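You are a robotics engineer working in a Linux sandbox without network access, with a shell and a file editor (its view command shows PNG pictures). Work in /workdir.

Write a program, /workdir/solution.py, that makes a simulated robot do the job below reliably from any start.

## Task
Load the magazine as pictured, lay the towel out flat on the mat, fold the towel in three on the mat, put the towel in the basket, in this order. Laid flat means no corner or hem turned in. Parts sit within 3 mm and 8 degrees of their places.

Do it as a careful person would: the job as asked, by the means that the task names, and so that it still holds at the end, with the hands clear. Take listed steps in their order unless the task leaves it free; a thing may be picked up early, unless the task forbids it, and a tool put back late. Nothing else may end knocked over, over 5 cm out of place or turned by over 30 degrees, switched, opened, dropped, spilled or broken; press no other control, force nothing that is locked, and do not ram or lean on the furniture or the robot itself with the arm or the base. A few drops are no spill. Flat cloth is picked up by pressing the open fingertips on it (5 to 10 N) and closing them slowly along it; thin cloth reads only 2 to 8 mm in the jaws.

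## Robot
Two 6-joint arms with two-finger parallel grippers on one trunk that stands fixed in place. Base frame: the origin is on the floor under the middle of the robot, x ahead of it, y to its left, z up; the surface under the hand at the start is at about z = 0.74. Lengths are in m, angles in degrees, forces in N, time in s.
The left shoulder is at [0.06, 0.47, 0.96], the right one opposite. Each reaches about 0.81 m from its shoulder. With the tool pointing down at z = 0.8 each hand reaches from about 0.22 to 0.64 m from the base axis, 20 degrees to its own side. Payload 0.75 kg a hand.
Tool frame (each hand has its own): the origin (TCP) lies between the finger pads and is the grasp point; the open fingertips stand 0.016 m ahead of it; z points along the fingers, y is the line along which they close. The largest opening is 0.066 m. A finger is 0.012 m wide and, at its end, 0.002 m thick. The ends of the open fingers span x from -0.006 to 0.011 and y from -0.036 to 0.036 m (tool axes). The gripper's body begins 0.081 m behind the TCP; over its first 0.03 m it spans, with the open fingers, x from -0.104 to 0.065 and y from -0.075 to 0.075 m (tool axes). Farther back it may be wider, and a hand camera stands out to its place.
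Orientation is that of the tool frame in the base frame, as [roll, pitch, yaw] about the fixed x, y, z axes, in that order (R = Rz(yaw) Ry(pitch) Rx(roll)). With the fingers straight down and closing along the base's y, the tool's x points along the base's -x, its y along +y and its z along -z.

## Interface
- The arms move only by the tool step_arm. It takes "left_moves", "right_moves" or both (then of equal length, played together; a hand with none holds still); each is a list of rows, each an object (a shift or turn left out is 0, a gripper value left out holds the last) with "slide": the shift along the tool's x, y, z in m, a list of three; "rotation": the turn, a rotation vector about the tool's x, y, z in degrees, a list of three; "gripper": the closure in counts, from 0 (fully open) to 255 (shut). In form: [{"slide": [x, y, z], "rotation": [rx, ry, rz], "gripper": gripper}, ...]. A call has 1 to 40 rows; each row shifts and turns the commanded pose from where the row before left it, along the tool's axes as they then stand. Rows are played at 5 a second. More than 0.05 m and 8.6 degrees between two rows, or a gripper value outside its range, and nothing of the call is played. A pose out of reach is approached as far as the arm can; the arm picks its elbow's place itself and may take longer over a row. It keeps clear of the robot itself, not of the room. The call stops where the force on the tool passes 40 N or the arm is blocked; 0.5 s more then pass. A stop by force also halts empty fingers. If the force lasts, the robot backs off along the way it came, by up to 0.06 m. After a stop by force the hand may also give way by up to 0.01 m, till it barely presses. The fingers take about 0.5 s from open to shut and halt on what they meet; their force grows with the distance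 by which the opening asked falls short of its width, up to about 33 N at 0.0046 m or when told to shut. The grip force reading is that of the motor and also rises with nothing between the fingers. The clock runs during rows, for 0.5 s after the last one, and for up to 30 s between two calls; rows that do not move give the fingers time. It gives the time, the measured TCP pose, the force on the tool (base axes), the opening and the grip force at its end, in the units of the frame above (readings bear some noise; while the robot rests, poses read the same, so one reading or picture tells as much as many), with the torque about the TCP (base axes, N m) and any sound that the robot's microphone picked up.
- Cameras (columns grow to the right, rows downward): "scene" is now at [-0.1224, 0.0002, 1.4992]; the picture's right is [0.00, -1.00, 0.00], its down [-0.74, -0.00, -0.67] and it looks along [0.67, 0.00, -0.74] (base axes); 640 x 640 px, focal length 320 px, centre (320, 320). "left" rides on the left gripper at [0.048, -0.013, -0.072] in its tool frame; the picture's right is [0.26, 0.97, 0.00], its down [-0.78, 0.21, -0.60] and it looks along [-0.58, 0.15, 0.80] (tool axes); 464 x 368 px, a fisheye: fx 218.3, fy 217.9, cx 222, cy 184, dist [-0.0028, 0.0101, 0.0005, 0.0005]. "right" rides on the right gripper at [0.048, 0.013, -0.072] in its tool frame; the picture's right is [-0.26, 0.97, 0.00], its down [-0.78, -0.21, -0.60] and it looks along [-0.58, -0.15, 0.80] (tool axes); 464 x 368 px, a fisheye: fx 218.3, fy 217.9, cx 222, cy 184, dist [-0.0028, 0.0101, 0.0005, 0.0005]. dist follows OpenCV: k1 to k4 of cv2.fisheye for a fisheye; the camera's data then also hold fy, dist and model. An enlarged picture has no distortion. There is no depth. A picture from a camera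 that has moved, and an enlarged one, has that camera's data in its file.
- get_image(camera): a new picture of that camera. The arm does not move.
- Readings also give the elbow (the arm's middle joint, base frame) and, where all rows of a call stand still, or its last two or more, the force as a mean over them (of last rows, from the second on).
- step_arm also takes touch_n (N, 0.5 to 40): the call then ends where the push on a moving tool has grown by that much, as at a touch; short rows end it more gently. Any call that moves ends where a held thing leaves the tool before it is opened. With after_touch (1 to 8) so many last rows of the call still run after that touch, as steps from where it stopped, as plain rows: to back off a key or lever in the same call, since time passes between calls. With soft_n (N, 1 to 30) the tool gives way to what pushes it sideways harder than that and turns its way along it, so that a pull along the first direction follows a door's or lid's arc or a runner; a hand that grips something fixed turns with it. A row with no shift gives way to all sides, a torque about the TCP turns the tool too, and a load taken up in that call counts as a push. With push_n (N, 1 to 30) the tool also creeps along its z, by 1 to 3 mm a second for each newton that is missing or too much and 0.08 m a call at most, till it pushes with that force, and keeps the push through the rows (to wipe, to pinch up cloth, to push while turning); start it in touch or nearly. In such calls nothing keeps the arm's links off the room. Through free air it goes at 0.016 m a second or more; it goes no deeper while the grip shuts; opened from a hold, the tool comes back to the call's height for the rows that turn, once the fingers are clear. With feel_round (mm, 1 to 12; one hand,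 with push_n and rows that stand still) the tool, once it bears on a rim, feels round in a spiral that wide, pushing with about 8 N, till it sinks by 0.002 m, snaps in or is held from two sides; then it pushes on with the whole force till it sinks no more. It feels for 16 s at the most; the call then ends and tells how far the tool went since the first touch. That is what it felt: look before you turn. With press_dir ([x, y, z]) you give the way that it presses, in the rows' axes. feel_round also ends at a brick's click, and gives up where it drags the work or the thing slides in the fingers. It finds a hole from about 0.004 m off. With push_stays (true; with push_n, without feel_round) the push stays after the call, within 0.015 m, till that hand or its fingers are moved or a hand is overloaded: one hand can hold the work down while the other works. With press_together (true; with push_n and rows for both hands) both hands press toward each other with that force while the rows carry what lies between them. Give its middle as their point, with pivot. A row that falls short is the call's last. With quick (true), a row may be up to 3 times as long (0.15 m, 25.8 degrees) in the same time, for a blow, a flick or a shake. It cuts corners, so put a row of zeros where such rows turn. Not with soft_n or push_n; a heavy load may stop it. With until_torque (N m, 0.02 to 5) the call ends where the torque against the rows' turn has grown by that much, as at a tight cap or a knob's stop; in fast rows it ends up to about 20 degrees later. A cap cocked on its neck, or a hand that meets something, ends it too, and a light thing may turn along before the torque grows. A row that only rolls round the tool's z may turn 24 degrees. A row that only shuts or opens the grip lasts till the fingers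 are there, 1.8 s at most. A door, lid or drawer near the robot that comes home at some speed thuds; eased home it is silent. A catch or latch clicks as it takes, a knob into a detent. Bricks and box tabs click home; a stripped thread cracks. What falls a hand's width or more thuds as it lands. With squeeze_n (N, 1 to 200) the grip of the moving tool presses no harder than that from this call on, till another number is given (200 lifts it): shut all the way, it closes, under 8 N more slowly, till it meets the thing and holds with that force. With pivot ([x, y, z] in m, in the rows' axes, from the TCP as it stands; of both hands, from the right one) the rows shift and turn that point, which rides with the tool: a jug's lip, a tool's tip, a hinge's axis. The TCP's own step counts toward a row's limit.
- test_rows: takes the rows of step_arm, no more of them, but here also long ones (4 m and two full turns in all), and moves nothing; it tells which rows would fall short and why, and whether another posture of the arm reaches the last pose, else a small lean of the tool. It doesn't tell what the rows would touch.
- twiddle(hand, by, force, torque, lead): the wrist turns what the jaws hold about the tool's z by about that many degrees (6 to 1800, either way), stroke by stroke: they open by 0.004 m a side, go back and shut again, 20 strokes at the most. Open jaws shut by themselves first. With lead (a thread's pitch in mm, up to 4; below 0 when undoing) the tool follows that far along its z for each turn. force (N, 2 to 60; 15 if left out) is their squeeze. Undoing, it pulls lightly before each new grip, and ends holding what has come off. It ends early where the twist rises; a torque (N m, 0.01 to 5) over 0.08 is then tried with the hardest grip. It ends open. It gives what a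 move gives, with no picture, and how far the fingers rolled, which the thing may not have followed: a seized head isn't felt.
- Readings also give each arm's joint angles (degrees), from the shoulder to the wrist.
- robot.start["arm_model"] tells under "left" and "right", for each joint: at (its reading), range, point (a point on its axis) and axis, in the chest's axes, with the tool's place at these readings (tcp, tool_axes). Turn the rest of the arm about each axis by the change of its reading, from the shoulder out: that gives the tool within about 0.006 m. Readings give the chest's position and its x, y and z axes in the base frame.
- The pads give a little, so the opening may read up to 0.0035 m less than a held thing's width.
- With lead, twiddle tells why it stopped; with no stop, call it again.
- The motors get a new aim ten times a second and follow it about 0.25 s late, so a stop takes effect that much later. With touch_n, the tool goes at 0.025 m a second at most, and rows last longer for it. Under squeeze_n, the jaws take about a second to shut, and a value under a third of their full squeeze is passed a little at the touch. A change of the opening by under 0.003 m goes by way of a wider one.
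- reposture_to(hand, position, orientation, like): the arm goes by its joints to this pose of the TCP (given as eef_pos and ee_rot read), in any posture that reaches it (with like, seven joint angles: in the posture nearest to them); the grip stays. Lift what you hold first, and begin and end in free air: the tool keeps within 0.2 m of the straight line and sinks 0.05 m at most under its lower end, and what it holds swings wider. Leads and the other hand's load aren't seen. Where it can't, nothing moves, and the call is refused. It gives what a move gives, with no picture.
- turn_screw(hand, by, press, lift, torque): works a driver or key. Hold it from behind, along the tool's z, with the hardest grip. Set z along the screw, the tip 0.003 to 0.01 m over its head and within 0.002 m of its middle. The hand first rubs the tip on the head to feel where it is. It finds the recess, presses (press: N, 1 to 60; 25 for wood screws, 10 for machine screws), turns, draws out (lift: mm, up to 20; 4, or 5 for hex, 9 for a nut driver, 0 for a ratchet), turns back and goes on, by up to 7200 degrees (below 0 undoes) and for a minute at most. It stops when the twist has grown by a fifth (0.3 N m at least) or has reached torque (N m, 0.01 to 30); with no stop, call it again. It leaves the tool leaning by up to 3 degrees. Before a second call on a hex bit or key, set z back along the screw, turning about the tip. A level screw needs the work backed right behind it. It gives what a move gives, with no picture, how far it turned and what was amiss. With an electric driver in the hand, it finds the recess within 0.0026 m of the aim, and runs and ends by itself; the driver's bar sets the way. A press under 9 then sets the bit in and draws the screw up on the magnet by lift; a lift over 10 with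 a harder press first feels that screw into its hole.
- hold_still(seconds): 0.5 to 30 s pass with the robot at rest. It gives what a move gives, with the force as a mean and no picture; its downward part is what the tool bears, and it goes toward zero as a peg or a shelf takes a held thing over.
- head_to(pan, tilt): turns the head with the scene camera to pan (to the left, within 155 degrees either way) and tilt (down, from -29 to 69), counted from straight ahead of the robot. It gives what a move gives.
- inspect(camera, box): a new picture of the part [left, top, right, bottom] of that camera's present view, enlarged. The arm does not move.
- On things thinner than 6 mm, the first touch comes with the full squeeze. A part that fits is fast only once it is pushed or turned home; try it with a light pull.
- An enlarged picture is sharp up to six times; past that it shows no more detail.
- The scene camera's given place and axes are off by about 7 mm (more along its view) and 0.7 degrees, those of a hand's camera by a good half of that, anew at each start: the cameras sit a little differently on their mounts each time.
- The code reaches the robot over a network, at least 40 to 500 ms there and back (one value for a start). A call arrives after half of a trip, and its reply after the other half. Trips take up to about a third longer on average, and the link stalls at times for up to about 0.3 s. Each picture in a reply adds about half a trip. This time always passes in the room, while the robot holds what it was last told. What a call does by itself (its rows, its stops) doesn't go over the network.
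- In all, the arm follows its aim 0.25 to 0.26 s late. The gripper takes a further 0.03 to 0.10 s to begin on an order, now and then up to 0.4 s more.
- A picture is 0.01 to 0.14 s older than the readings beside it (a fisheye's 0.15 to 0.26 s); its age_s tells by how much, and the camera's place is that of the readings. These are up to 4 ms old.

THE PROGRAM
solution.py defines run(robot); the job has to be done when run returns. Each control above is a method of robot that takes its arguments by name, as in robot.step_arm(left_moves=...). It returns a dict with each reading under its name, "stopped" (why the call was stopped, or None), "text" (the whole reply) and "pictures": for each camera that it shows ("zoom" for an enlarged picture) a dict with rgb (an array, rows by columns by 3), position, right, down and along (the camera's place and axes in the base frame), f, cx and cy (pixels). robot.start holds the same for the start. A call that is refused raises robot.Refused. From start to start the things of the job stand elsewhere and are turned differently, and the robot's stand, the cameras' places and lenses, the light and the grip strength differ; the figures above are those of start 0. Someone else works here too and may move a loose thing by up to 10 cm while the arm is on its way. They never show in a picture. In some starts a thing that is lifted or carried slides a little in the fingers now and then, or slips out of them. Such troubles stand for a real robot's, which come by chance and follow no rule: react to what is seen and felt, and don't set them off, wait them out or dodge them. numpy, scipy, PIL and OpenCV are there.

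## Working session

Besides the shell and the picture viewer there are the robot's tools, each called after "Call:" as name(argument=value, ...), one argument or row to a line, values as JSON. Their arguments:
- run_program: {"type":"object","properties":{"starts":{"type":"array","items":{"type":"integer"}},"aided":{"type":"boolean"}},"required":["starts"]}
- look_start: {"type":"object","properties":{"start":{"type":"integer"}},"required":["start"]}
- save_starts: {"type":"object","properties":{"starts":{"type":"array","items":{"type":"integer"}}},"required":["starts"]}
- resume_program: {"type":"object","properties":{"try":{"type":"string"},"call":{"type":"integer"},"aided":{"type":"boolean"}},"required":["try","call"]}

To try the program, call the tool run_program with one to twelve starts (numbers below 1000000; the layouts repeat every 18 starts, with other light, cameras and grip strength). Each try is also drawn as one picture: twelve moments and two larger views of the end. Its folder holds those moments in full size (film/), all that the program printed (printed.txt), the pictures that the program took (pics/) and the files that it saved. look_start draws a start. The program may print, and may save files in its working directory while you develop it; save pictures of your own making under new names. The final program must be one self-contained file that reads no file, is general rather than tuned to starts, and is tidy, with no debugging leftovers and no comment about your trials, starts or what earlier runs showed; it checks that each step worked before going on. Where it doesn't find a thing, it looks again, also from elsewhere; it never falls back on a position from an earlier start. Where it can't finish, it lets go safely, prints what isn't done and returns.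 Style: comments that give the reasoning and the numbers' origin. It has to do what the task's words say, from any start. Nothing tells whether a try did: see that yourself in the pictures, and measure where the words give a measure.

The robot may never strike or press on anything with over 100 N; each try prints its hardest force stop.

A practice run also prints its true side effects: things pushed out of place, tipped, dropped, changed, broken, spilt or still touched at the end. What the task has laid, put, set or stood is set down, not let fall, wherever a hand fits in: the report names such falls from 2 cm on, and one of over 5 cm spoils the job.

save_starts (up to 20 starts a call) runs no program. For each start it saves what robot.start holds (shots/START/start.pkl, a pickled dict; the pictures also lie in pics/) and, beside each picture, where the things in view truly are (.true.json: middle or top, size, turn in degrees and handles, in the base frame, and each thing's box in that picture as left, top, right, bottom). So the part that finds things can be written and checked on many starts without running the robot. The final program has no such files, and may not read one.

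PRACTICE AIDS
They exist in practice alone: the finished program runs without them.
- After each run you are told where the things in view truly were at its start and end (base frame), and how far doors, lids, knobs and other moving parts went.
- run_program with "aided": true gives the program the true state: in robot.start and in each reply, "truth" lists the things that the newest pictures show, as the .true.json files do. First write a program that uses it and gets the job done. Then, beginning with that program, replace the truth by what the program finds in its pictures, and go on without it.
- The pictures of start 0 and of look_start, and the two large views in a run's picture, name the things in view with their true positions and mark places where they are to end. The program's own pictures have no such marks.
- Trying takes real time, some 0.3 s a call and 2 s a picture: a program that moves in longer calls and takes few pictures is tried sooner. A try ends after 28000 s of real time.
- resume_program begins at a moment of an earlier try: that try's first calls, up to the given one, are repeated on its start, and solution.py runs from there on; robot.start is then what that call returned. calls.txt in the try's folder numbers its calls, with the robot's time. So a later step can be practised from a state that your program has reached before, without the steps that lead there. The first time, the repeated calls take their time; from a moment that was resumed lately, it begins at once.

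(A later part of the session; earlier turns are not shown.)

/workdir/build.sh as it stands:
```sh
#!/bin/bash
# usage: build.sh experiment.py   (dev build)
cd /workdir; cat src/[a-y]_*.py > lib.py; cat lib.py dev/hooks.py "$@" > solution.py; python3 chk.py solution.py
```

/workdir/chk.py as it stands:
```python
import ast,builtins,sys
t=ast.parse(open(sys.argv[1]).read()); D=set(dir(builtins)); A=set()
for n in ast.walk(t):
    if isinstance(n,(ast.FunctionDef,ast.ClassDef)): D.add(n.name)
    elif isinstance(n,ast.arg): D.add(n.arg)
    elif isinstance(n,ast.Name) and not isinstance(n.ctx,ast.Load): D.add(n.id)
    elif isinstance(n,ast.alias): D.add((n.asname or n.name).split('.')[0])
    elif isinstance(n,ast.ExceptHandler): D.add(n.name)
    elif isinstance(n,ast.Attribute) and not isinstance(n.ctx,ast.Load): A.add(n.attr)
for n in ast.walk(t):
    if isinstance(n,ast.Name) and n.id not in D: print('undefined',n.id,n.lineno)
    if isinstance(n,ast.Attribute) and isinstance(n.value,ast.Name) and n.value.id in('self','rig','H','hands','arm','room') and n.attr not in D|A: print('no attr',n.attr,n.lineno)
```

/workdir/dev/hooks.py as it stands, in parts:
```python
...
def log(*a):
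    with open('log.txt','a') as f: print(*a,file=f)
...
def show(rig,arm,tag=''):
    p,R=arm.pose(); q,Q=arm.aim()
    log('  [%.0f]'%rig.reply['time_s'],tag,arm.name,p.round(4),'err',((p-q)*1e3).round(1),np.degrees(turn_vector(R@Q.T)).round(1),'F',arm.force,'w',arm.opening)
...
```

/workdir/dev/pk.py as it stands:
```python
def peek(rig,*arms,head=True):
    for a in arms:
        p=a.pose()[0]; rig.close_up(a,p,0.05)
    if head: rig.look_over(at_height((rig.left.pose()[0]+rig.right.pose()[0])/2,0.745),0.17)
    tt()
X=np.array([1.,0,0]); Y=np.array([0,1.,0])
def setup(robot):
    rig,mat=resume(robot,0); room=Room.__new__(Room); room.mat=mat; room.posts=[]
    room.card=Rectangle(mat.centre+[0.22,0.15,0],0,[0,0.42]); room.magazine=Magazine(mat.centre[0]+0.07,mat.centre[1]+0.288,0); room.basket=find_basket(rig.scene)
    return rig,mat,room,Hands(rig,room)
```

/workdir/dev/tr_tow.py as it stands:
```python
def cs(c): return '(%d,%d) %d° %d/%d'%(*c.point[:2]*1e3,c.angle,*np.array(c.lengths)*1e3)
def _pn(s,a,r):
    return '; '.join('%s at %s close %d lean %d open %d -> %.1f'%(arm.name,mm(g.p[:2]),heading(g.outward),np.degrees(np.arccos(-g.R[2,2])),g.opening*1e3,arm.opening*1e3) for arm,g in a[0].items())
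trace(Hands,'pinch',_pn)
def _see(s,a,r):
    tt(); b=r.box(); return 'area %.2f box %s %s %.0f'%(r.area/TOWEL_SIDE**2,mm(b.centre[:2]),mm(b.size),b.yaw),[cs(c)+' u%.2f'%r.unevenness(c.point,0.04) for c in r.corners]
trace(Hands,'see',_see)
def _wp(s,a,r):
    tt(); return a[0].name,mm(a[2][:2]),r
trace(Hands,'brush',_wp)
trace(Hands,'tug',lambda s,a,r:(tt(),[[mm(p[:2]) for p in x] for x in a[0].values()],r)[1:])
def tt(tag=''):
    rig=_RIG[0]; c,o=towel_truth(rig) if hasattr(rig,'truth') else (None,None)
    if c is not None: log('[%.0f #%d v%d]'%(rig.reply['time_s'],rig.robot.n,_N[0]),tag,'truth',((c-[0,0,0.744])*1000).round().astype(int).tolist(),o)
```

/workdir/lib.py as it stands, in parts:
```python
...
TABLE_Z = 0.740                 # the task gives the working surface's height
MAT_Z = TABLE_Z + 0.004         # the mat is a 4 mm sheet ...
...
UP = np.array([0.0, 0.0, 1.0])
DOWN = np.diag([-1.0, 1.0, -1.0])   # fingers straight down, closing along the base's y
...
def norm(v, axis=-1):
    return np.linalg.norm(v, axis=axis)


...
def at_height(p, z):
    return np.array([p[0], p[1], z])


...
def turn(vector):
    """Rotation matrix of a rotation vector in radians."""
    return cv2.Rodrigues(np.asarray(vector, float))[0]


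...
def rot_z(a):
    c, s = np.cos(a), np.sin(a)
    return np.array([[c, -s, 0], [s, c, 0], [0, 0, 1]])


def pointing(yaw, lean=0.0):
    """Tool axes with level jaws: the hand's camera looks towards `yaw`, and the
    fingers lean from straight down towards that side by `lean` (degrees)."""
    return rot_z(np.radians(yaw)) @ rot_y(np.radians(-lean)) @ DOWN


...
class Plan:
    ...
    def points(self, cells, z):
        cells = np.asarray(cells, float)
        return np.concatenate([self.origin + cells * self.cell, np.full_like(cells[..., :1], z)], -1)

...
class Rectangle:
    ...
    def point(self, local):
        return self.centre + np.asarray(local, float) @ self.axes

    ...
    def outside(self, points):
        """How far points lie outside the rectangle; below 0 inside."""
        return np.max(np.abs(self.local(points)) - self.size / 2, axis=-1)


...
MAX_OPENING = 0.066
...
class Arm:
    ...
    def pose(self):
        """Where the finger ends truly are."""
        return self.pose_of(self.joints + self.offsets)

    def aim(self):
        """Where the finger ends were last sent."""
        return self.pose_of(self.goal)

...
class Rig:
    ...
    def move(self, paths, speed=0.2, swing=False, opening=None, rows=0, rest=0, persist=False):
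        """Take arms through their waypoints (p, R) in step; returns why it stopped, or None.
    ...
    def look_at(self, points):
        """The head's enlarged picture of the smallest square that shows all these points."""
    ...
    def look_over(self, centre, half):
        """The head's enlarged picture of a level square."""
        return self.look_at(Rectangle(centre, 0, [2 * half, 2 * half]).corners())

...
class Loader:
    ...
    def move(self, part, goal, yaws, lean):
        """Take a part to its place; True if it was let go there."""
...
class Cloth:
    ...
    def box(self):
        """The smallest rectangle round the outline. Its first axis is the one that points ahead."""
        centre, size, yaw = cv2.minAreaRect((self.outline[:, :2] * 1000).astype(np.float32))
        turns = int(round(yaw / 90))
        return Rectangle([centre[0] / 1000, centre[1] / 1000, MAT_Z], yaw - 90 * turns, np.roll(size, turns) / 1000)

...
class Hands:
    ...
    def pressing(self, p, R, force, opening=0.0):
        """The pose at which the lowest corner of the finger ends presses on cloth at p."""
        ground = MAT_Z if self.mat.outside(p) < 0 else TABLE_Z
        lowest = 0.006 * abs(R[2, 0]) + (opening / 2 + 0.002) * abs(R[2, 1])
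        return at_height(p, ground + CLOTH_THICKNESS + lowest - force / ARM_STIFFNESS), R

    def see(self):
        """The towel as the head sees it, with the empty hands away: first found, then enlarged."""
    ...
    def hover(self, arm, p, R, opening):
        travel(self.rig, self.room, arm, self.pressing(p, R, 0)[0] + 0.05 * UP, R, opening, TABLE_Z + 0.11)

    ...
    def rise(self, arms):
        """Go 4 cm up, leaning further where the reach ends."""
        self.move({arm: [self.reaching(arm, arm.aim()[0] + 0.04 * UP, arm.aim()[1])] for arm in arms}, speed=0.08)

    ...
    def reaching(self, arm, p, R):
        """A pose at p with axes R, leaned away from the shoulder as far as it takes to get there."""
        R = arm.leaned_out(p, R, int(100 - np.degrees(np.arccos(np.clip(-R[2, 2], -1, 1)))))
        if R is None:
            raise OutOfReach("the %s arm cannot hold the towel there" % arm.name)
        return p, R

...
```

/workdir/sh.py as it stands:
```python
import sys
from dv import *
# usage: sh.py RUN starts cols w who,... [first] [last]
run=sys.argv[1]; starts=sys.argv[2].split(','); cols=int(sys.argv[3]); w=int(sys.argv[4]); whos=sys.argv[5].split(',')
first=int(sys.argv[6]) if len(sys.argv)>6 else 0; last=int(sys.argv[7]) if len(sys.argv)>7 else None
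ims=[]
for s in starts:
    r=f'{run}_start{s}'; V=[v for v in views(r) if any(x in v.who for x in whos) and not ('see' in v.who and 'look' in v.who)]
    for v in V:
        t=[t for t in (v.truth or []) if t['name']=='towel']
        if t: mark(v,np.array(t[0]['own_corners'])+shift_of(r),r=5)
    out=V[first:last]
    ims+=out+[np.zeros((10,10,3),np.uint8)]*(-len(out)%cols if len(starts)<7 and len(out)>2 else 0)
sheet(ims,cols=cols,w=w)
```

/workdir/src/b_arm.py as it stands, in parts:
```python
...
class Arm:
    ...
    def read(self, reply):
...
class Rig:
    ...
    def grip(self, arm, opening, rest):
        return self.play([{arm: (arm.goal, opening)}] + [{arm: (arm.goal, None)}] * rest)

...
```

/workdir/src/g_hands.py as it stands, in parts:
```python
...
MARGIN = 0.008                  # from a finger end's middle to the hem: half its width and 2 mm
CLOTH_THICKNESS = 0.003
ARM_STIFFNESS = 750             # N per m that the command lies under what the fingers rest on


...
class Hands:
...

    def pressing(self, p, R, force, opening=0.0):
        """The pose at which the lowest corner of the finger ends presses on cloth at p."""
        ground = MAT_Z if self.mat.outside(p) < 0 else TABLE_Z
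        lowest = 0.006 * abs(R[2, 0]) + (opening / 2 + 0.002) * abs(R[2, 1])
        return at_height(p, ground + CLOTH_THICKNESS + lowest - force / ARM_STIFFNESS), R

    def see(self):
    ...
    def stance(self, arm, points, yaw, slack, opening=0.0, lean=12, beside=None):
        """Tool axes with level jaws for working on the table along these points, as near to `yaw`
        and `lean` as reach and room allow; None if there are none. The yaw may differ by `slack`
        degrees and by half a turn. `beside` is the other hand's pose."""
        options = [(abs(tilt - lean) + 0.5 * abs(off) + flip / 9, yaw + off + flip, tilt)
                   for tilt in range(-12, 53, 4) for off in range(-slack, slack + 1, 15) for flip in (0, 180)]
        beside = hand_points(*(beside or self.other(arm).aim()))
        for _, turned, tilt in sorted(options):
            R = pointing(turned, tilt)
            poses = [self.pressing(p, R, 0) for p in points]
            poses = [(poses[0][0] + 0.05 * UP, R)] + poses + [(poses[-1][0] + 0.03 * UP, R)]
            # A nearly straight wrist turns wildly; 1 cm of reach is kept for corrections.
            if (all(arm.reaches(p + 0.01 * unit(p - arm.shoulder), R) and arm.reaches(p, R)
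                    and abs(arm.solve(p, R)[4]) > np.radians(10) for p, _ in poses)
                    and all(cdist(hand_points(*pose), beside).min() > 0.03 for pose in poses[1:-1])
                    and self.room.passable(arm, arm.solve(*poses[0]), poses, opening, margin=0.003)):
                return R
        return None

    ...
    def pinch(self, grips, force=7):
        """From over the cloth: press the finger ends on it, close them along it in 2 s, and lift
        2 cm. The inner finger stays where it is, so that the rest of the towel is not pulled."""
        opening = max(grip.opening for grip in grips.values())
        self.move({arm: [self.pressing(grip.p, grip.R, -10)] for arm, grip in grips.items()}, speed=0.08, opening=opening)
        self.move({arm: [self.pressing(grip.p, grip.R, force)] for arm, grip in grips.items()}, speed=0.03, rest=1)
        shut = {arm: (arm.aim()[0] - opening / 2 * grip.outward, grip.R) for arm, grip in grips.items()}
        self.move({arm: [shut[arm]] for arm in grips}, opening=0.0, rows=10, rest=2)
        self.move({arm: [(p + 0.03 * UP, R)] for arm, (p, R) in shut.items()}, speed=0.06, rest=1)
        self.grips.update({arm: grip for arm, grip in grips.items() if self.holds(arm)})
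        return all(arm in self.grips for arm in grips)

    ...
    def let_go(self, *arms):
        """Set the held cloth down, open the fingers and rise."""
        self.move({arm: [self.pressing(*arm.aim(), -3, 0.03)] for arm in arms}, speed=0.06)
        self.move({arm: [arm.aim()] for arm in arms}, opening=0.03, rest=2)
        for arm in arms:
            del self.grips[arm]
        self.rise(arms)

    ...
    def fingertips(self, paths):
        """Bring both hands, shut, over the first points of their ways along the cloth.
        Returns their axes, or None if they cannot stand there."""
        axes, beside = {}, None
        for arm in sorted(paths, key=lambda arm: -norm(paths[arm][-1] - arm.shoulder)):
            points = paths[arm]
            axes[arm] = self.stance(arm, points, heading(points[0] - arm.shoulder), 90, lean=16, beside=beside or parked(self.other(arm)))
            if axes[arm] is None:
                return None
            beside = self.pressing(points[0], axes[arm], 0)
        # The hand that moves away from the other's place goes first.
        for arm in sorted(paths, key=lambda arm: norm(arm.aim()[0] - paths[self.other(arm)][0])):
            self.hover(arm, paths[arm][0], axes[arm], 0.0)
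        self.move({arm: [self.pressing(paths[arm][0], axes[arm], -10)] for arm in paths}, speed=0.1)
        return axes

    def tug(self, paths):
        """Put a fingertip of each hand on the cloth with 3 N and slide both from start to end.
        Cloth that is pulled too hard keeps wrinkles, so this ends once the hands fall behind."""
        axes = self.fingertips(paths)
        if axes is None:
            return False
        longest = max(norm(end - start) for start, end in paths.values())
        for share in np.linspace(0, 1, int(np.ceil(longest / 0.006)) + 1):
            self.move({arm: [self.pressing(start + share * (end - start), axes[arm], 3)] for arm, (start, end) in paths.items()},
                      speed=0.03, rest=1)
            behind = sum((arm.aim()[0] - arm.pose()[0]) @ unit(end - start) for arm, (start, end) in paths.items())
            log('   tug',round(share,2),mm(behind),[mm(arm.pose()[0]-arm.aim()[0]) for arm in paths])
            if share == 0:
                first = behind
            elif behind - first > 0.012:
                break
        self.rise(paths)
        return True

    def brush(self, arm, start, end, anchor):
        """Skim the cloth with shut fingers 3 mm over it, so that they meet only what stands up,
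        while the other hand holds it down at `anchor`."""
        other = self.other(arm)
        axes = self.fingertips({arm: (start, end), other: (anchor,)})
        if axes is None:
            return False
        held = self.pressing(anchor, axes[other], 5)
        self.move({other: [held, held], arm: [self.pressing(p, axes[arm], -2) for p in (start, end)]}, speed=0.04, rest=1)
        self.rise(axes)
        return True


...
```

```bash
cd /workdir; python3 sh.py 024 0 6 310 peek,see,look_at; cat runs/024_start0/log.txt | sed 's/array//g' | cut -c1-200 | head -70
```

```text
[376 #9 v3]  truth [[656, 115, 1], [371, 112, 2], [370, -161, 5], [620, -161, 17]] 0.92
[376 #9 v3] see ('area 0.92 box [515.2 -26.7] [301.8 282.1] 1', ['(371,-159) 88° 41/242 u0.04', '(370,111) 75° 113/30 u0.04', '(655,112) 91° 189/105 u0.02', '(636,-163) 136° 4/42 u0.26', '(609,-166) 1
station -0.13488458251953123 273.1
   tug 0.0 5.8 [([ 0.7, -3.2,  4.1]), ([0.3, 2.6, 5.2])]
   tug 0.25 9.1 [([ 0.5, -5.3,  4.7]), ([2.3, 3.8, 5.2])]
   tug 0.5 9.5 [([ 1.2, -5.5,  4.5]), ([2.5, 4.1, 5.1])]
   tug 0.75 8.2 [([ 0.9, -4.4,  4.6]), ([2.1, 3.8, 5.3])]
   tug 1.0 9.7 [([ 0.7, -4.7,  4.7]), ([2.7, 5. , 5.3])]
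[401 #20 v3]  truth [[656, 115, 1], [372, 120, 3], [372, -175, 4], [620, -161, 17]] 0.93
[401 #20 v3] tug ([[([378.6, 100.6]), ([378.5, 110.5])], [([ 382. , -148.5]), ([ 382.2, -167.5])]], True)
station 0 276.1
   tug 0.0 -0.1 [([ 1.6, -0.9,  4.4]), ([ 1.6, -1. ,  4.9])]
   tug 0.33 6.7 [([ 0.5, -3.1,  4.4]), ([1.9, 3.6, 4.9])]
   tug 0.67 10.2 [([-0.3, -3.6,  4.5]), ([1.8, 6.6, 4.9])]
   tug 1.0 10.3 [([-0.2, -4.2,  4.6]), ([1.9, 6.2, 5.2])]
[421 #32 v3]  truth [[655, 116, 1], [372, 120, 3], [372, -175, 4], [622, -162, 16]] 0.94
[421 #32 v3] tug ([[([513.5,  98.5]), ([513.3, 112.3])], [([ 516.9, -153.5]), ([ 517.1, -165.7])]], True)
station 0.11588458251953124 278.6
   tug 0.0 0.4 [([ 2.8, -0.7,  4.6]), ([ 3.2, -0.3,  5.1])]
   tug 0.33 5.5 [([ 1.4, -2.7,  4.9]), ([-0.6,  2.8,  5.2])]
   tug 0.67 9.2 [([ 0.4, -4. ,  4.9]), ([-1.1,  5.2,  4.9])]
   tug 1.0 10.5 [([-0.1, -4.4,  4.6]), ([-0.6,  6. ,  4.8])]
[441 #44 v3]  truth [[656, 116, 1], [372, 120, 3], [372, -175, 4], [626, -169, 9]] 0.94
[441 #44 v3] tug ([[([629.3, 103.5]), ([629.2, 113.9])], [([ 632.8, -151.1]), ([ 633. , -164.1])]], True)
[455 #50 v5]  truth [[656, 116, 1], [372, 120, 3], [372, -175, 4], [626, -169, 9]] 0.94
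[455 #50 v5] see ('area 0.95 box [513.1 -25. ] [297.9 294.6] 1', ['(372,-173) 87° 244/71 u0.03', '(372,119) 88° 107/117 u0.03', '(655,115) 91° 226/155 u0.02', '(633,-169) 137° 4/37 u0.08', '(611,-169)
gap 1 -1 20.6
[478 #57 v5]  truth [[656, 116, 1], [372, 120, 3], [372, -175, 4], [626, -169, 9]] 0.94
[478 #57 v5] brush ('right', ([ 672.3, -176.8]), True)
gap -1 1 10.1
gap 1 1 10.6
gap -1 -1 5.9
[492 #63 v7]  truth [[656, 116, 1], [372, 120, 3], [372, -175, 4], [626, -169, 9]] 0.94
[492 #63 v7] see ('area 0.95 box [513.1 -25. ] [298.  294.6] 1', ['(373,-174) 88° 242/71 u0.03', '(372,119) 88° 107/117 u0.03', '(655,115) 91° 228/153 u0.02', '(634,-169) 131° 4/36 u0.08', '(610,-169)
call 63
[517 #71 v7] pinch left at [560.4 105.2] close 1 lean 19 open 44 -> 2.6; right at [ 565.1 -153.4] close 1 lean 11 open 44 -> 2.2
[517 #74 v10]  truth [[621, 123, 1], [373, 120, 4], [379, -177, 4], [618, -169, 12]] 0.87
[521 #78 v13]  truth [[504, 119, 1], [373, 120, 4], [379, -176, 4], [505, -171, 17]] 0.47
[527 #82 v16]  truth [[472, 118, 15], [373, 120, 4], [379, -176, 4], [454, -169, 31]] 0.36
[531 #86 v19]  truth [[471, 118, 15], [373, 120, 4], [379, -176, 4], [447, -166, 34]] 0.36
call 86
[551 #95 v21]  truth [[471, 117, 14], [373, 120, 4], [378, -176, 4], [460, -173, 24]] 0.36
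[551 #95 v21] see ('area 0.40 box [430.1 -28.9] [123.3 300.3] 1', ['(378,-175) 93° 229/105 u0.03', '(372,118) 96° 109/109 u0.04', '(480,118) 92° 4/112 u0.05', '(478,-177) 103° 104/51 u0.19'])
call 95
[568 #101 v21] pinch right at [ 432.9 -141. ] close -88 lean 24 open 56 -> 3.6
[568 #103 v23]  truth [[471, 111, 15], [373, 120, 4], [378, -176, 4], [440, -131, 42]] 0.34
[572 #106 v25]  truth [[470, 112, 14], [373, 120, 4], [453, -140, 7], [440, -103, 123]] 0.28
Traceback (most recent call last):
  File "solution.py", line 1751, in run
    try: main(robot)
         ~~~~^^^^^^^
  File "solution.py", line 1846, in main
    H.move({Rr:[(p+0.12*Y+0.2*UP,R),(p+0.2*Y+0.05*X+0.3*UP,R)]},speed=0.1,rest=3); rig.look_at([Rr.pose()[0]+[0,0.15,0.05],Rr.pose()[0]-[0,0.15,0.32]]); peek(rig,Rr,head=False)
    ~~~~~~^^^^^^^^^^^^^^^^^^^^^^^^^^^^^^^^^^^^^^^^^^^^^^^^^^^^^^^^^^^^^^^^^^^^^^^
  File "solution.py", line 1545, in move
    reason = self.rig.move(paths, persist=True, **options)
  File "solution.py", line 424, in move
    sweep = np.abs(self.leg(arm, start, end, 1 if swing else 6, swing)[-1] - start).max()
                   ~~~~~~~~^^^^^^^^^^^^^^^^^^^^^^^^^^^^^^^^^^^^^^^^^^^
  File "solution.py", line 409, in leg
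    path.append(arm.solve(p0 + share * (end[0] - p0), R0 @ turn(share * spin), path[-1]))
                ~~~~~~~~~^^^^^^^^^^^^^^^^^^^^^^^^^^^^^^^^^^^^^^^^^^^^^^^^^^^^^^^^^^^^^^^
  File "solution.py", line 293, in solve
    raise OutOfReach("the %s arm is too short" % self.name)
<run_path>.OutOfReach: the right arm is too short
```

View /workdir/m.png

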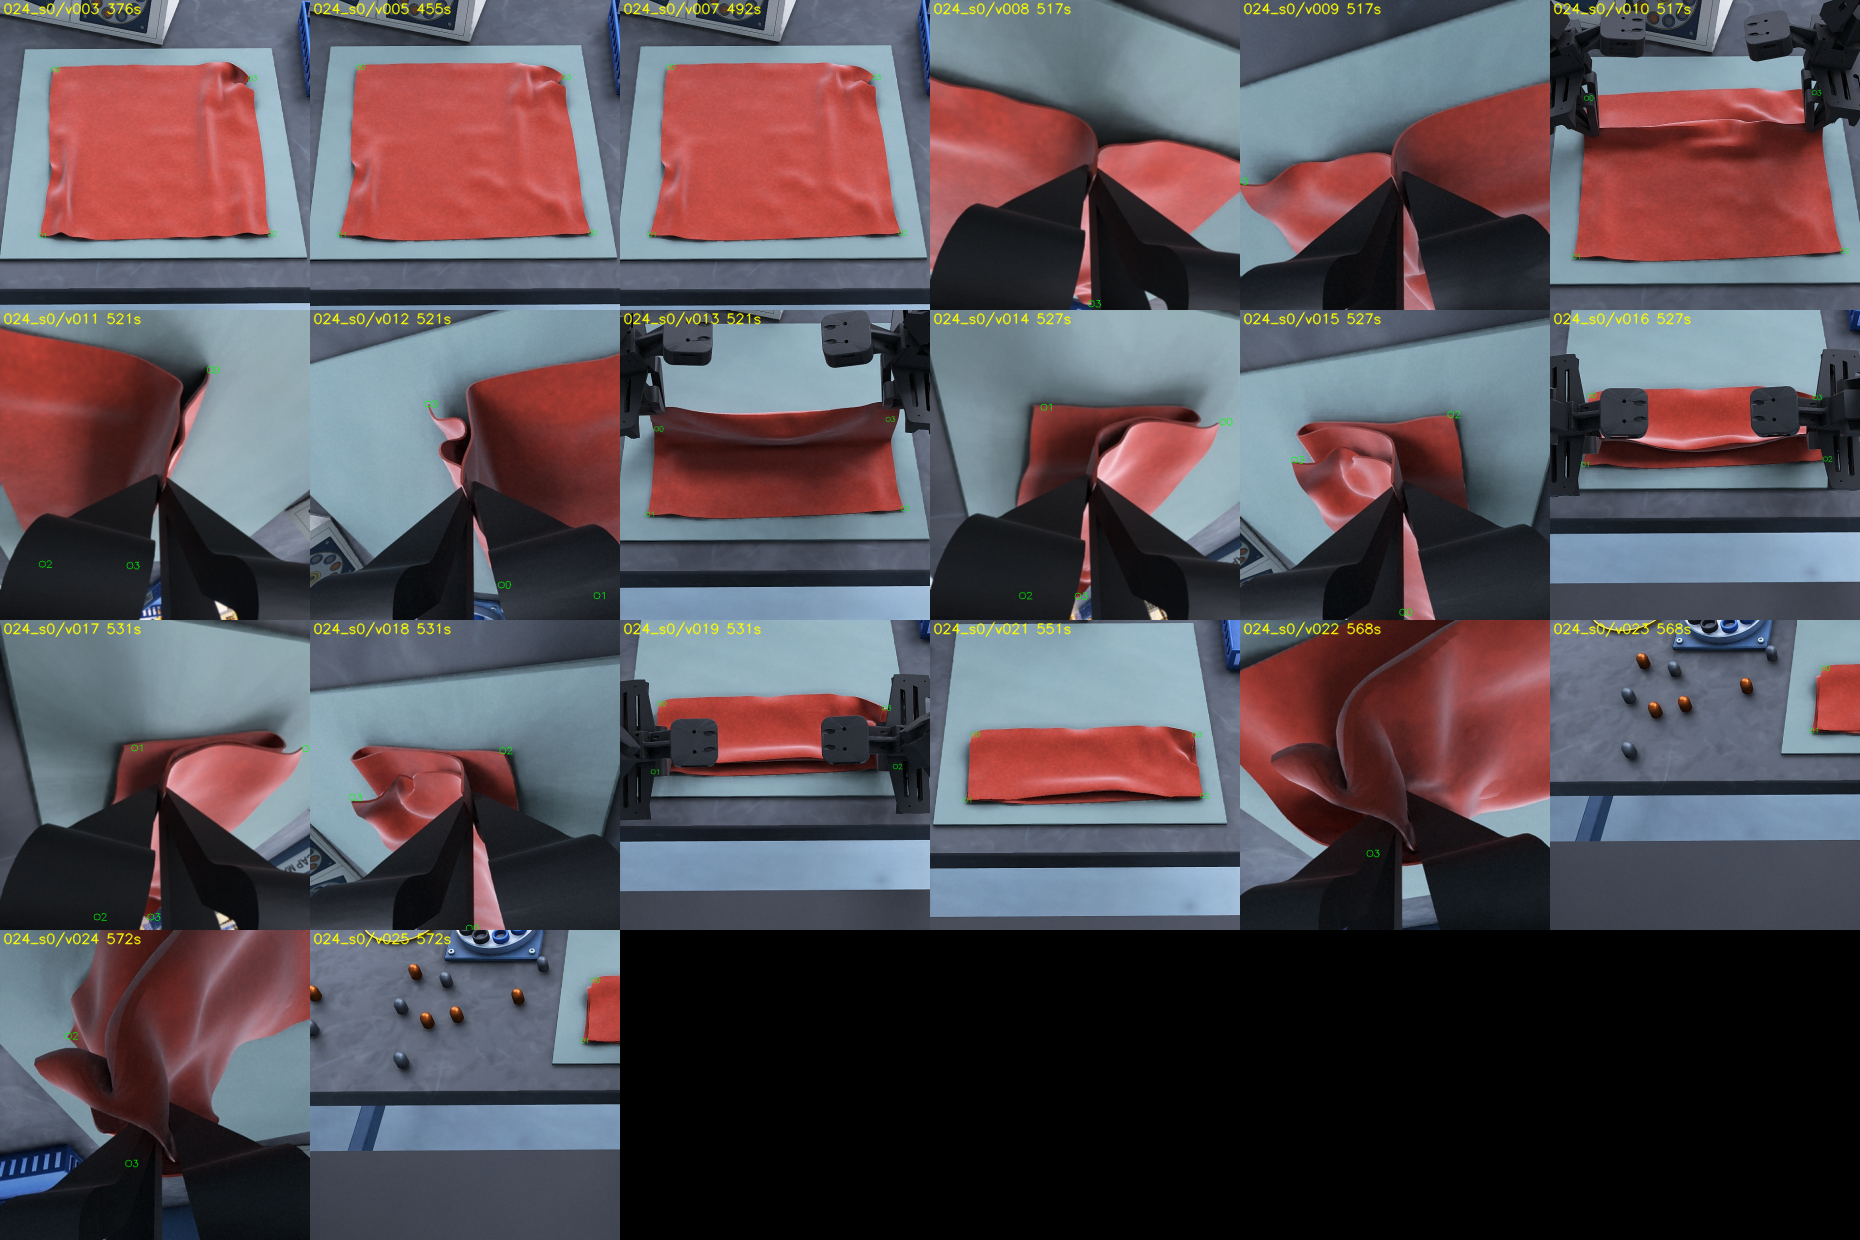

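```bash
cd /workdir; cat > dev/e21.py <<'E'
MODE=0
def main(robot):
    rig,mat,room,H=setup(robot); L,Rr=rig.arms
    cl=H.see(); b=cl.box(); ahead,across=b.axes; W=0.060
    if MODE==0: edge=b.point([-0.005,-b.size[1]/2]); inward=across; yaw=b.yaw; lean=24
    else: edge=b.point([b.size[0]/2-0.012,-b.size[1]/2+0.02]); inward=-ahead; yaw=b.yaw+90; lean=0
    R=turn(np.radians(7)*np.cross(inward,UP))@pointing(yaw,lean)
    p=edge+(W/2-0.008)*inward
    H.hover(Rr,p,R,MAX_OPENING); peek(rig,Rr,head=False)
    H.move({Rr:[H.pressing(p,R,-10,W)]},speed=0.08,opening=W)
    q=H.pressing(p,R,9,W)[0]
    H.move({Rr:[(q,R)]},speed=0.03,rest=1); show(rig,Rr); peek(rig,Rr,head=False)
    H.move({Rr:[(q+W/4*inward-0.002*UP,R)]},opening=W/2,rows=5); show(rig,Rr); peek(rig,Rr,head=False)
    H.move({Rr:[(q+W/2*inward-0.003*UP,R)]},opening=0,rows=5,rest=2); show(rig,Rr); peek(rig,Rr,head=False)
    p=Rr.aim()[0]; H.move({Rr:[(p+0.02*Y+0.08*UP,R)]},speed=0.08); show(rig,Rr); peek(rig,Rr,head=False); rig.look_over(b.centre,0.2)
    K=room.basket; along=K.axes[0]; R1=rot_z(np.radians(K.yaw+90-b.yaw))@R; side=0 if MODE==0 else 0.02
    def at(u,h): return H.reaching(Rr,at_height(K.point([u,side]),MAT_Z+h),R1)
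    H.move({Rr:[H.reaching(Rr,p+0.06*Y+0.03*X+0.22*UP,R),H.reaching(Rr,at_height(p+0.06*Y+0.08*X,MAT_Z+0.33),R)]},speed=0.12)
    H.move({Rr:[at(-0.125,0.33)]},speed=0.12,rest=4); rig.look_at([Rr.pose()[0]+[0,0.15,0.05],Rr.pose()[0]-[0,0.15,0.36]]); peek(rig,Rr,head=False)
    H.move({Rr:[at(-0.125,0.26),at(-0.06,0.20),at(0.0,0.14)]},speed=0.1); rig.look_at([Rr.pose()[0]+[0,0.2,0.1],Rr.pose()[0]-[0,0.15,0.2]]); tt()
    H.move({Rr:[at(0.06,0.08),at(0.115,0.03)]},speed=0.1); rig.look_over(K.centre,0.2); peek(rig,Rr,head=False); log('call',rig.robot.n)
    H.move({Rr:[at(0.105,0.012)]},speed=0.05); H.move({Rr:[Rr.aim()]},opening=0.045,rest=2); peek(rig,Rr,head=False); H.rise([Rr]); H.see()
E
./build.sh dev/st.py dev/tr_tow.py dev/pk.py dev/e21.py; python3 -c "
from lib import *
print(turn(np.radians(7)*np.cross([0,1,0],UP))@DOWN)"
```

```text
[[-1.          0.          0.        ]
 [ 0.          0.99254615  0.12186934]
 [ 0.          0.12186934 -0.99254615]]
```

Call:
resume_program(
  try="024_start0",
  call=277,
  aided=true,
)

```text
start 0: the program ran to its end; ended at 572 s after 17 calls; force stops 1, the hardest at 44 N; side effects: none; picture: runs/025_start0/film.png
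truly, at the start (base frame, m): plain weld tip middle [0.448, 0.213, 0.751], turned 18.0 degrees; plain weld tip middle [0.493, 0.367, 0.751], turned -99.0 degrees; plain weld tip middle [0.407, 0.33, 0.751], turned 72.0 degrees; plain weld tip middle [0.455, 0.5, 0.751], turned 86.0 degrees; plain weld tip middle [0.417, 0.292, 0.751], turned 19.0 degrees; coated weld tip middle [0.507, 0.185, 0.751], turned -117.0 degrees; coated weld tip middle [0.344, 0.35, 0.751], turned -109.0 degrees; coated weld tip middle [0.396, 0.485, 0.751], turned -16.0 degrees; coated weld tip middle [0.432, 0.372, 0.751], turned 55.0 degrees; coated weld tip middle [0.478, 0.319, 0.751], turned 169.0 degrees; magazine cover middle [0.62, 0.415, 0.75], turned 9.0 degrees; towel middle [0.464, -0.33, 0.759], its own corners [[0.489, -0.303, 0.741], [0.511, -0.411, 0.741], [0.496, -0.441, 0.748], [0.361, -0.245, 0.741]], 35% lying open; mat top [0.52, -0.025, 0.744], turned -90.0 degrees; basket top [0.672, -0.422, 0.744], turned -93.0 degrees
truly, at the end (base frame, m): plain weld tip middle [0.448, 0.213, 0.751], turned 18.0 degrees; plain weld tip middle [0.493, 0.367, 0.751], turned -99.0 degrees; plain weld tip middle [0.407, 0.33, 0.751], turned 72.0 degrees; plain weld tip middle [0.455, 0.5, 0.751], turned 86.0 degrees; plain weld tip middle [0.417, 0.292, 0.751], turned 19.0 degrees; coated weld tip middle [0.507, 0.185, 0.751], turned -117.0 degrees; coated weld tip middle [0.344, 0.35, 0.751], turned -109.0 degrees; coated weld tip middle [0.396, 0.485, 0.751], turned -16.0 degrees; coated weld tip middle [0.432, 0.372, 0.751], turned 55.0 degrees; coated weld tip middle [0.478, 0.319, 0.751], turned 169.0 degrees; magazine cover middle [0.62, 0.415, 0.75], turned 9.0 degrees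; towel middle [0.422, -0.031, 0.75], its own corners [[0.471, 0.114, 0.758], [0.373, 0.117, 0.748], [0.378, -0.179, 0.748], [0.46, -0.176, 0.768]], 36% lying open; mat top [0.52, -0.025, 0.744], turned -90.0 degrees; basket top [0.672, -0.422, 0.744], turned -93.0 degrees; basket middle [0.672, -0.422, 0.76], turned -93.0 degrees
EXC Trouble('a move was cut short (stopped in row 2 (right hand): the force on the tool passed its limit at 44 N (the readings are from after the stop); the commanded pose is now the measured one)') ['move']
wall 61
```

```bash
cd /workdir; python3 sh.py 025 0 6 310 peek,see,look_at; cat runs/025_start0/log.txt | sed 's/array//g' | cut -c1-200 | head -70
```

```text
[557 #6 v3]  truth [[471, 117, 14], [373, 120, 4], [378, -176, 4], [460, -173, 24]] 0.36
[557 #6 v3] see ('area 0.40 box [430.1 -28.9] [123.3 300.3] 1', ['(378,-175) 92° 229/106 u0.03', '(372,118) 95° 109/113 u0.04', '(480,118) 92° 4/112 u0.05', '(478,-177) 103° 105/51 u0.19'])
[565 #9 v4]  truth [[471, 117, 14], [373, 120, 4], [378, -176, 4], [460, -173, 24]] 0.36
  [569]  right [ 0.4297 -0.1546  0.7535] err [ 1.4  2.5 12.2] [ 0.4 -0.7 -0.8] F [-16.8  -9.3  25.2] w 0.0612
[569 #12 v5]  truth [[471, 117, 14], [373, 120, 4], [378, -176, 4], [460, -173, 24]] 0.36
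  [571] {'stopped': 'stopped in row 2 (right hand): the force on the tool passed its limit at 44 N (the readings are from after the stop); the commanded pose is now the measured one'}
Traceback (most recent call last):
  File "solution.py", line 1751, in run
    try: main(robot)
         ~~~~^^^^^^^
  File "solution.py", line 1826, in main
    H.move({Rr:[(q+W/4*inward-0.002*UP,R)]},opening=W/2,rows=5); show(rig,Rr); peek(rig,Rr,head=False)
    ~~~~~~^^^^^^^^^^^^^^^^^^^^^^^^^^^^^^^^^^^^^^^^^^^^^^^^^^^^^
  File "solution.py", line 1547, in move
    raise Trouble("a move was cut short (%s)" % reason)
<run_path>.Trouble: a move was cut short (stopped in row 2 (right hand): the force on the tool passed its limit at 44 N (the readings are from after the stop); the commanded pose is now the measured o
```

```bash
cd /workdir; python3 - <<'E'
s=open('src/g_hands.py').read()
s=s.replace('''ARM_STIFFNESS = 750             # N per m that the command lies under what the fingers rest on
''','''SHOULDER_STIFFNESS = 300        # N m per rad, from the force readings against the depth of a command
''')
s=s.replace('''    def pressing(self, p, R, force, opening=0.0):
        """The pose at which the lowest corner of the finger ends presses on cloth at p."""
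        ground = MAT_Z if self.mat.outside(p) < 0 else TABLE_Z
        lowest = 0.006 * abs(R[2, 0]) + (opening / 2 + 0.002) * abs(R[2, 1])
        return at_height(p, ground + CLOTH_THICKNESS + lowest - force / ARM_STIFFNESS), R
''','''    def over(self, p, R, gap=0.0, opening=0.0):
        """The pose at which the lowest corner of the finger ends is `gap` over a layer of cloth at p."""
        ground = MAT_Z if self.mat.outside(p) < 0 else TABLE_Z
        lowest = 0.006 * abs(R[2, 0]) + (opening / 2 + 0.002) * abs(R[2, 1])
        return at_height(p, ground + CLOTH_THICKNESS + lowest + gap), R

    def pressing(self, arm, p, R, force, opening=0.0):
        """The soft arm presses by being sent below what it rests on."""
        return self.over(p, R, -force * norm((p - arm.shoulder)[:2]) ** 2 / SHOULDER_STIFFNESS, opening)
''')
s=s.replace("self.pressing(p, R, 0)","self.over(p, R)").replace("self.pressing(grip.p, grip.R, -10)","self.over(grip.p, grip.R, 0.012)")
s=s.replace("self.pressing(grip.p, grip.R, force)","self.pressing(arm, grip.p, grip.R, force)").replace("self.pressing(*arm.aim(), -3, 0.03)","self.over(*arm.aim(), 0.004, 0.03)")
s=s.replace("self.pressing(points[0], axes[arm], 0)","self.over(points[0], axes[arm])").replace("self.pressing(paths[arm][0], axes[arm], -10)","self.over(paths[arm][0], axes[arm], 0.012)")
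s=s.replace("self.pressing(start + share","self.pressing(arm, start + share").replace("self.pressing(anchor, axes[other], 5)","self.pressing(other, anchor, axes[other], 5)").replace("self.pressing(p, axes[arm], -2)","self.over(p, axes[arm], 0.001)")
s=s.replace("CLOTH_THICKNESS = 0.003","CLOTH_THICKNESS = 0.0035        # where fingers come to rest on it")
open('src/g_hands.py','w').write(s)
s=open('dev/e21.py').read()
a=s.index("    cl=H.see()"); b=s.index("    p=Rr.aim()[0]; H.move")
s=s[:a]+'''    cl=H.see(); b=cl.box(); ahead,across=b.axes; W=0.064
    edge=b.point([-0.005,-b.size[1]/2]); inward=across; yaw=b.yaw; lean=24
    I=edge+(W-0.006)*inward
    def pose(w,force):
        w=max(w,0.018); t=min(np.arcsin(0.010/w),0.5)
        R=turn(t*np.cross(inward,UP))@pointing(yaw,lean)
        return H.pressing(Rr,I,pointing(yaw,lean),force)[0]+0.007*UP-w/2*(np.cos(t)*inward+np.sin(t)*UP),R
    p,R=pose(W,0); H.hover(Rr,p,R,MAX_OPENING); peek(rig,Rr,head=False)
    H.move({Rr:[(p+0.015*UP,R)]},speed=0.08,opening=W)
    H.move({Rr:[pose(W,6)]},speed=0.03,rest=1); show(rig,Rr); peek(rig,Rr,head=False)
    H.move({Rr:[pose(W*k/5,6) for k in (4,3)]},opening=W*0.6,rows=2); show(rig,Rr); peek(rig,Rr,head=False)
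    H.move({Rr:[pose(W*k/5,6) for k in (2,1,0)]},opening=0,rows=2,rest=2); show(rig,Rr); peek(rig,Rr,head=False); R=Rr.aim()[1]
'''+s[b:]
s=s.replace("    K=room.basket;","    R=pointing(yaw,lean); K=room.basket;")
open('dev/e21.py','w').write(s)
E
grep -n "pressing" src/g_hands.py | cut -c1-150; ./build.sh dev/st.py dev/tr_tow.py dev/pk.py dev/e21.py
```

```text
48:    def pressing(self, arm, p, R, force, opening=0.0):
93:        self.move({arm: [self.pressing(arm, grip.p, grip.R, force)] for arm, grip in grips.items()}, speed=0.03, rest=1)
178:            self.move({arm: [self.pressing(arm, start + share * (end - start), axes[arm], 3)] for arm, (start, end) in paths.items()},
196:        held = self.pressing(other, anchor, axes[other], 5)
```

Call:
resume_program(
  try="024_start0",
  call=277,
  aided=true,
)

```text
start 0: the program ran to its end; ended at 573 s after 17 calls; force stops 1, the hardest at 40 N; side effects: none; picture: runs/026_start0/film.png
truly, at the start (base frame, m): plain weld tip middle [0.448, 0.213, 0.751], turned 18.0 degrees; plain weld tip middle [0.493, 0.367, 0.751], turned -99.0 degrees; plain weld tip middle [0.407, 0.33, 0.751], turned 72.0 degrees; plain weld tip middle [0.455, 0.5, 0.751], turned 86.0 degrees; plain weld tip middle [0.417, 0.292, 0.751], turned 19.0 degrees; coated weld tip middle [0.507, 0.185, 0.751], turned -117.0 degrees; coated weld tip middle [0.344, 0.35, 0.751], turned -109.0 degrees; coated weld tip middle [0.396, 0.485, 0.751], turned -16.0 degrees; coated weld tip middle [0.432, 0.372, 0.751], turned 55.0 degrees; coated weld tip middle [0.478, 0.319, 0.751], turned 169.0 degrees; magazine cover middle [0.62, 0.415, 0.75], turned 9.0 degrees; towel middle [0.464, -0.33, 0.759], its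 own corners [[0.489, -0.303, 0.741], [0.511, -0.411, 0.741], [0.496, -0.441, 0.748], [0.361, -0.245, 0.741]], 35% lying open; mat top [0.52, -0.025, 0.744], turned -90.0 degrees; basket top [0.672, -0.422, 0.744], turned -93.0 degrees
truly, at the end (base frame, m): plain weld tip middle [0.448, 0.213, 0.751], turned 18.0 degrees; plain weld tip middle [0.493, 0.367, 0.751], turned -99.0 degrees; plain weld tip middle [0.407, 0.33, 0.751], turned 72.0 degrees; plain weld tip middle [0.455, 0.5, 0.751], turned 86.0 degrees; plain weld tip middle [0.417, 0.292, 0.751], turned 19.0 degrees; coated weld tip middle [0.507, 0.185, 0.751], turned -117.0 degrees; coated weld tip middle [0.344, 0.35, 0.751], turned -109.0 degrees; coated weld tip middle [0.396, 0.485, 0.751], turned -16.0 degrees; coated weld tip middle [0.432, 0.372, 0.751], turned 55.0 degrees; coated weld tip middle [0.478, 0.319, 0.751], turned 169.0 degrees; magazine cover middle [0.62, 0.415, 0.75], turned 9.0 degrees; towel middle [0.422, -0.031, 0.75], its own corners [[0.471, 0.114, 0.758], [0.373, 0.117, 0.748], [0.378, -0.179, 0.748], [0.46, -0.176, 0.768]], 36% lying open; mat top [0.52, -0.025, 0.744], turned -90.0 degrees; basket top [0.672, -0.422, 0.744], turned -93.0 degrees; basket middle [0.672, -0.422, 0.76], turned -93.0 degrees
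EXC Trouble('a move was cut short (stopped in row 3 (right hand): the force on the tool passed its limit at 40 N (the readings are from after the stop); the commanded pose is now the measured one)') ['move']
wall 30
```

```bash
cd /workdir; python3 sh.py 026 0 6 310 peek,see,look_at; cat runs/026_start0/log.txt | sed 's/array//g' | cut -c1-200 | head -70
```

```text
[557 #6 v3]  truth [[471, 117, 14], [373, 120, 4], [378, -176, 4], [460, -173, 24]] 0.36
[557 #6 v3] see ('area 0.40 box [430.1 -28.9] [123.3 300.3] 1', ['(378,-175) 93° 229/106 u0.03', '(373,118) 96° 109/112 u0.04', '(480,118) 92° 4/112 u0.05', '(478,-177) 103° 105/51 u0.19'])
[565 #9 v4]  truth [[471, 117, 14], [373, 120, 4], [378, -176, 4], [460, -173, 24]] 0.36
  [569]  right [ 0.4287 -0.1503  0.7551] err [0.5 2.4 8.3] [ 0.6 -0.2 -0.6] F [-10.6  -4.2  19.6] w 0.066
[569 #12 v5]  truth [[471, 117, 14], [373, 120, 4], [378, -176, 4], [460, -173, 24]] 0.36
  [571] {'stopped': 'stopped in row 3 (right hand): the force on the tool passed its limit at 40 N (the readings are from after the stop); the commanded pose is now the measured one'}
Traceback (most recent call last):
  File "solution.py", line 1755, in run
    try: main(robot)
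         ~~~~^^^^^^^
  File "solution.py", line 1831, in main
    H.move({Rr:[pose(W*k/5,6) for k in (4,3)]},opening=W*0.6,rows=2); show(rig,Rr); peek(rig,Rr,head=False)
    ~~~~~~^^^^^^^^^^^^^^^^^^^^^^^^^^^^^^^^^^^^^^^^^^^^^^^^^^^^^^^^^^
  File "solution.py", line 1547, in move
    raise Trouble("a move was cut short (%s)" % reason)
<run_path>.Trouble: a move was cut short (stopped in row 3 (right hand): the force on the tool passed its limit at 40 N (the readings are from after the stop); the commanded pose is now the measured o
```

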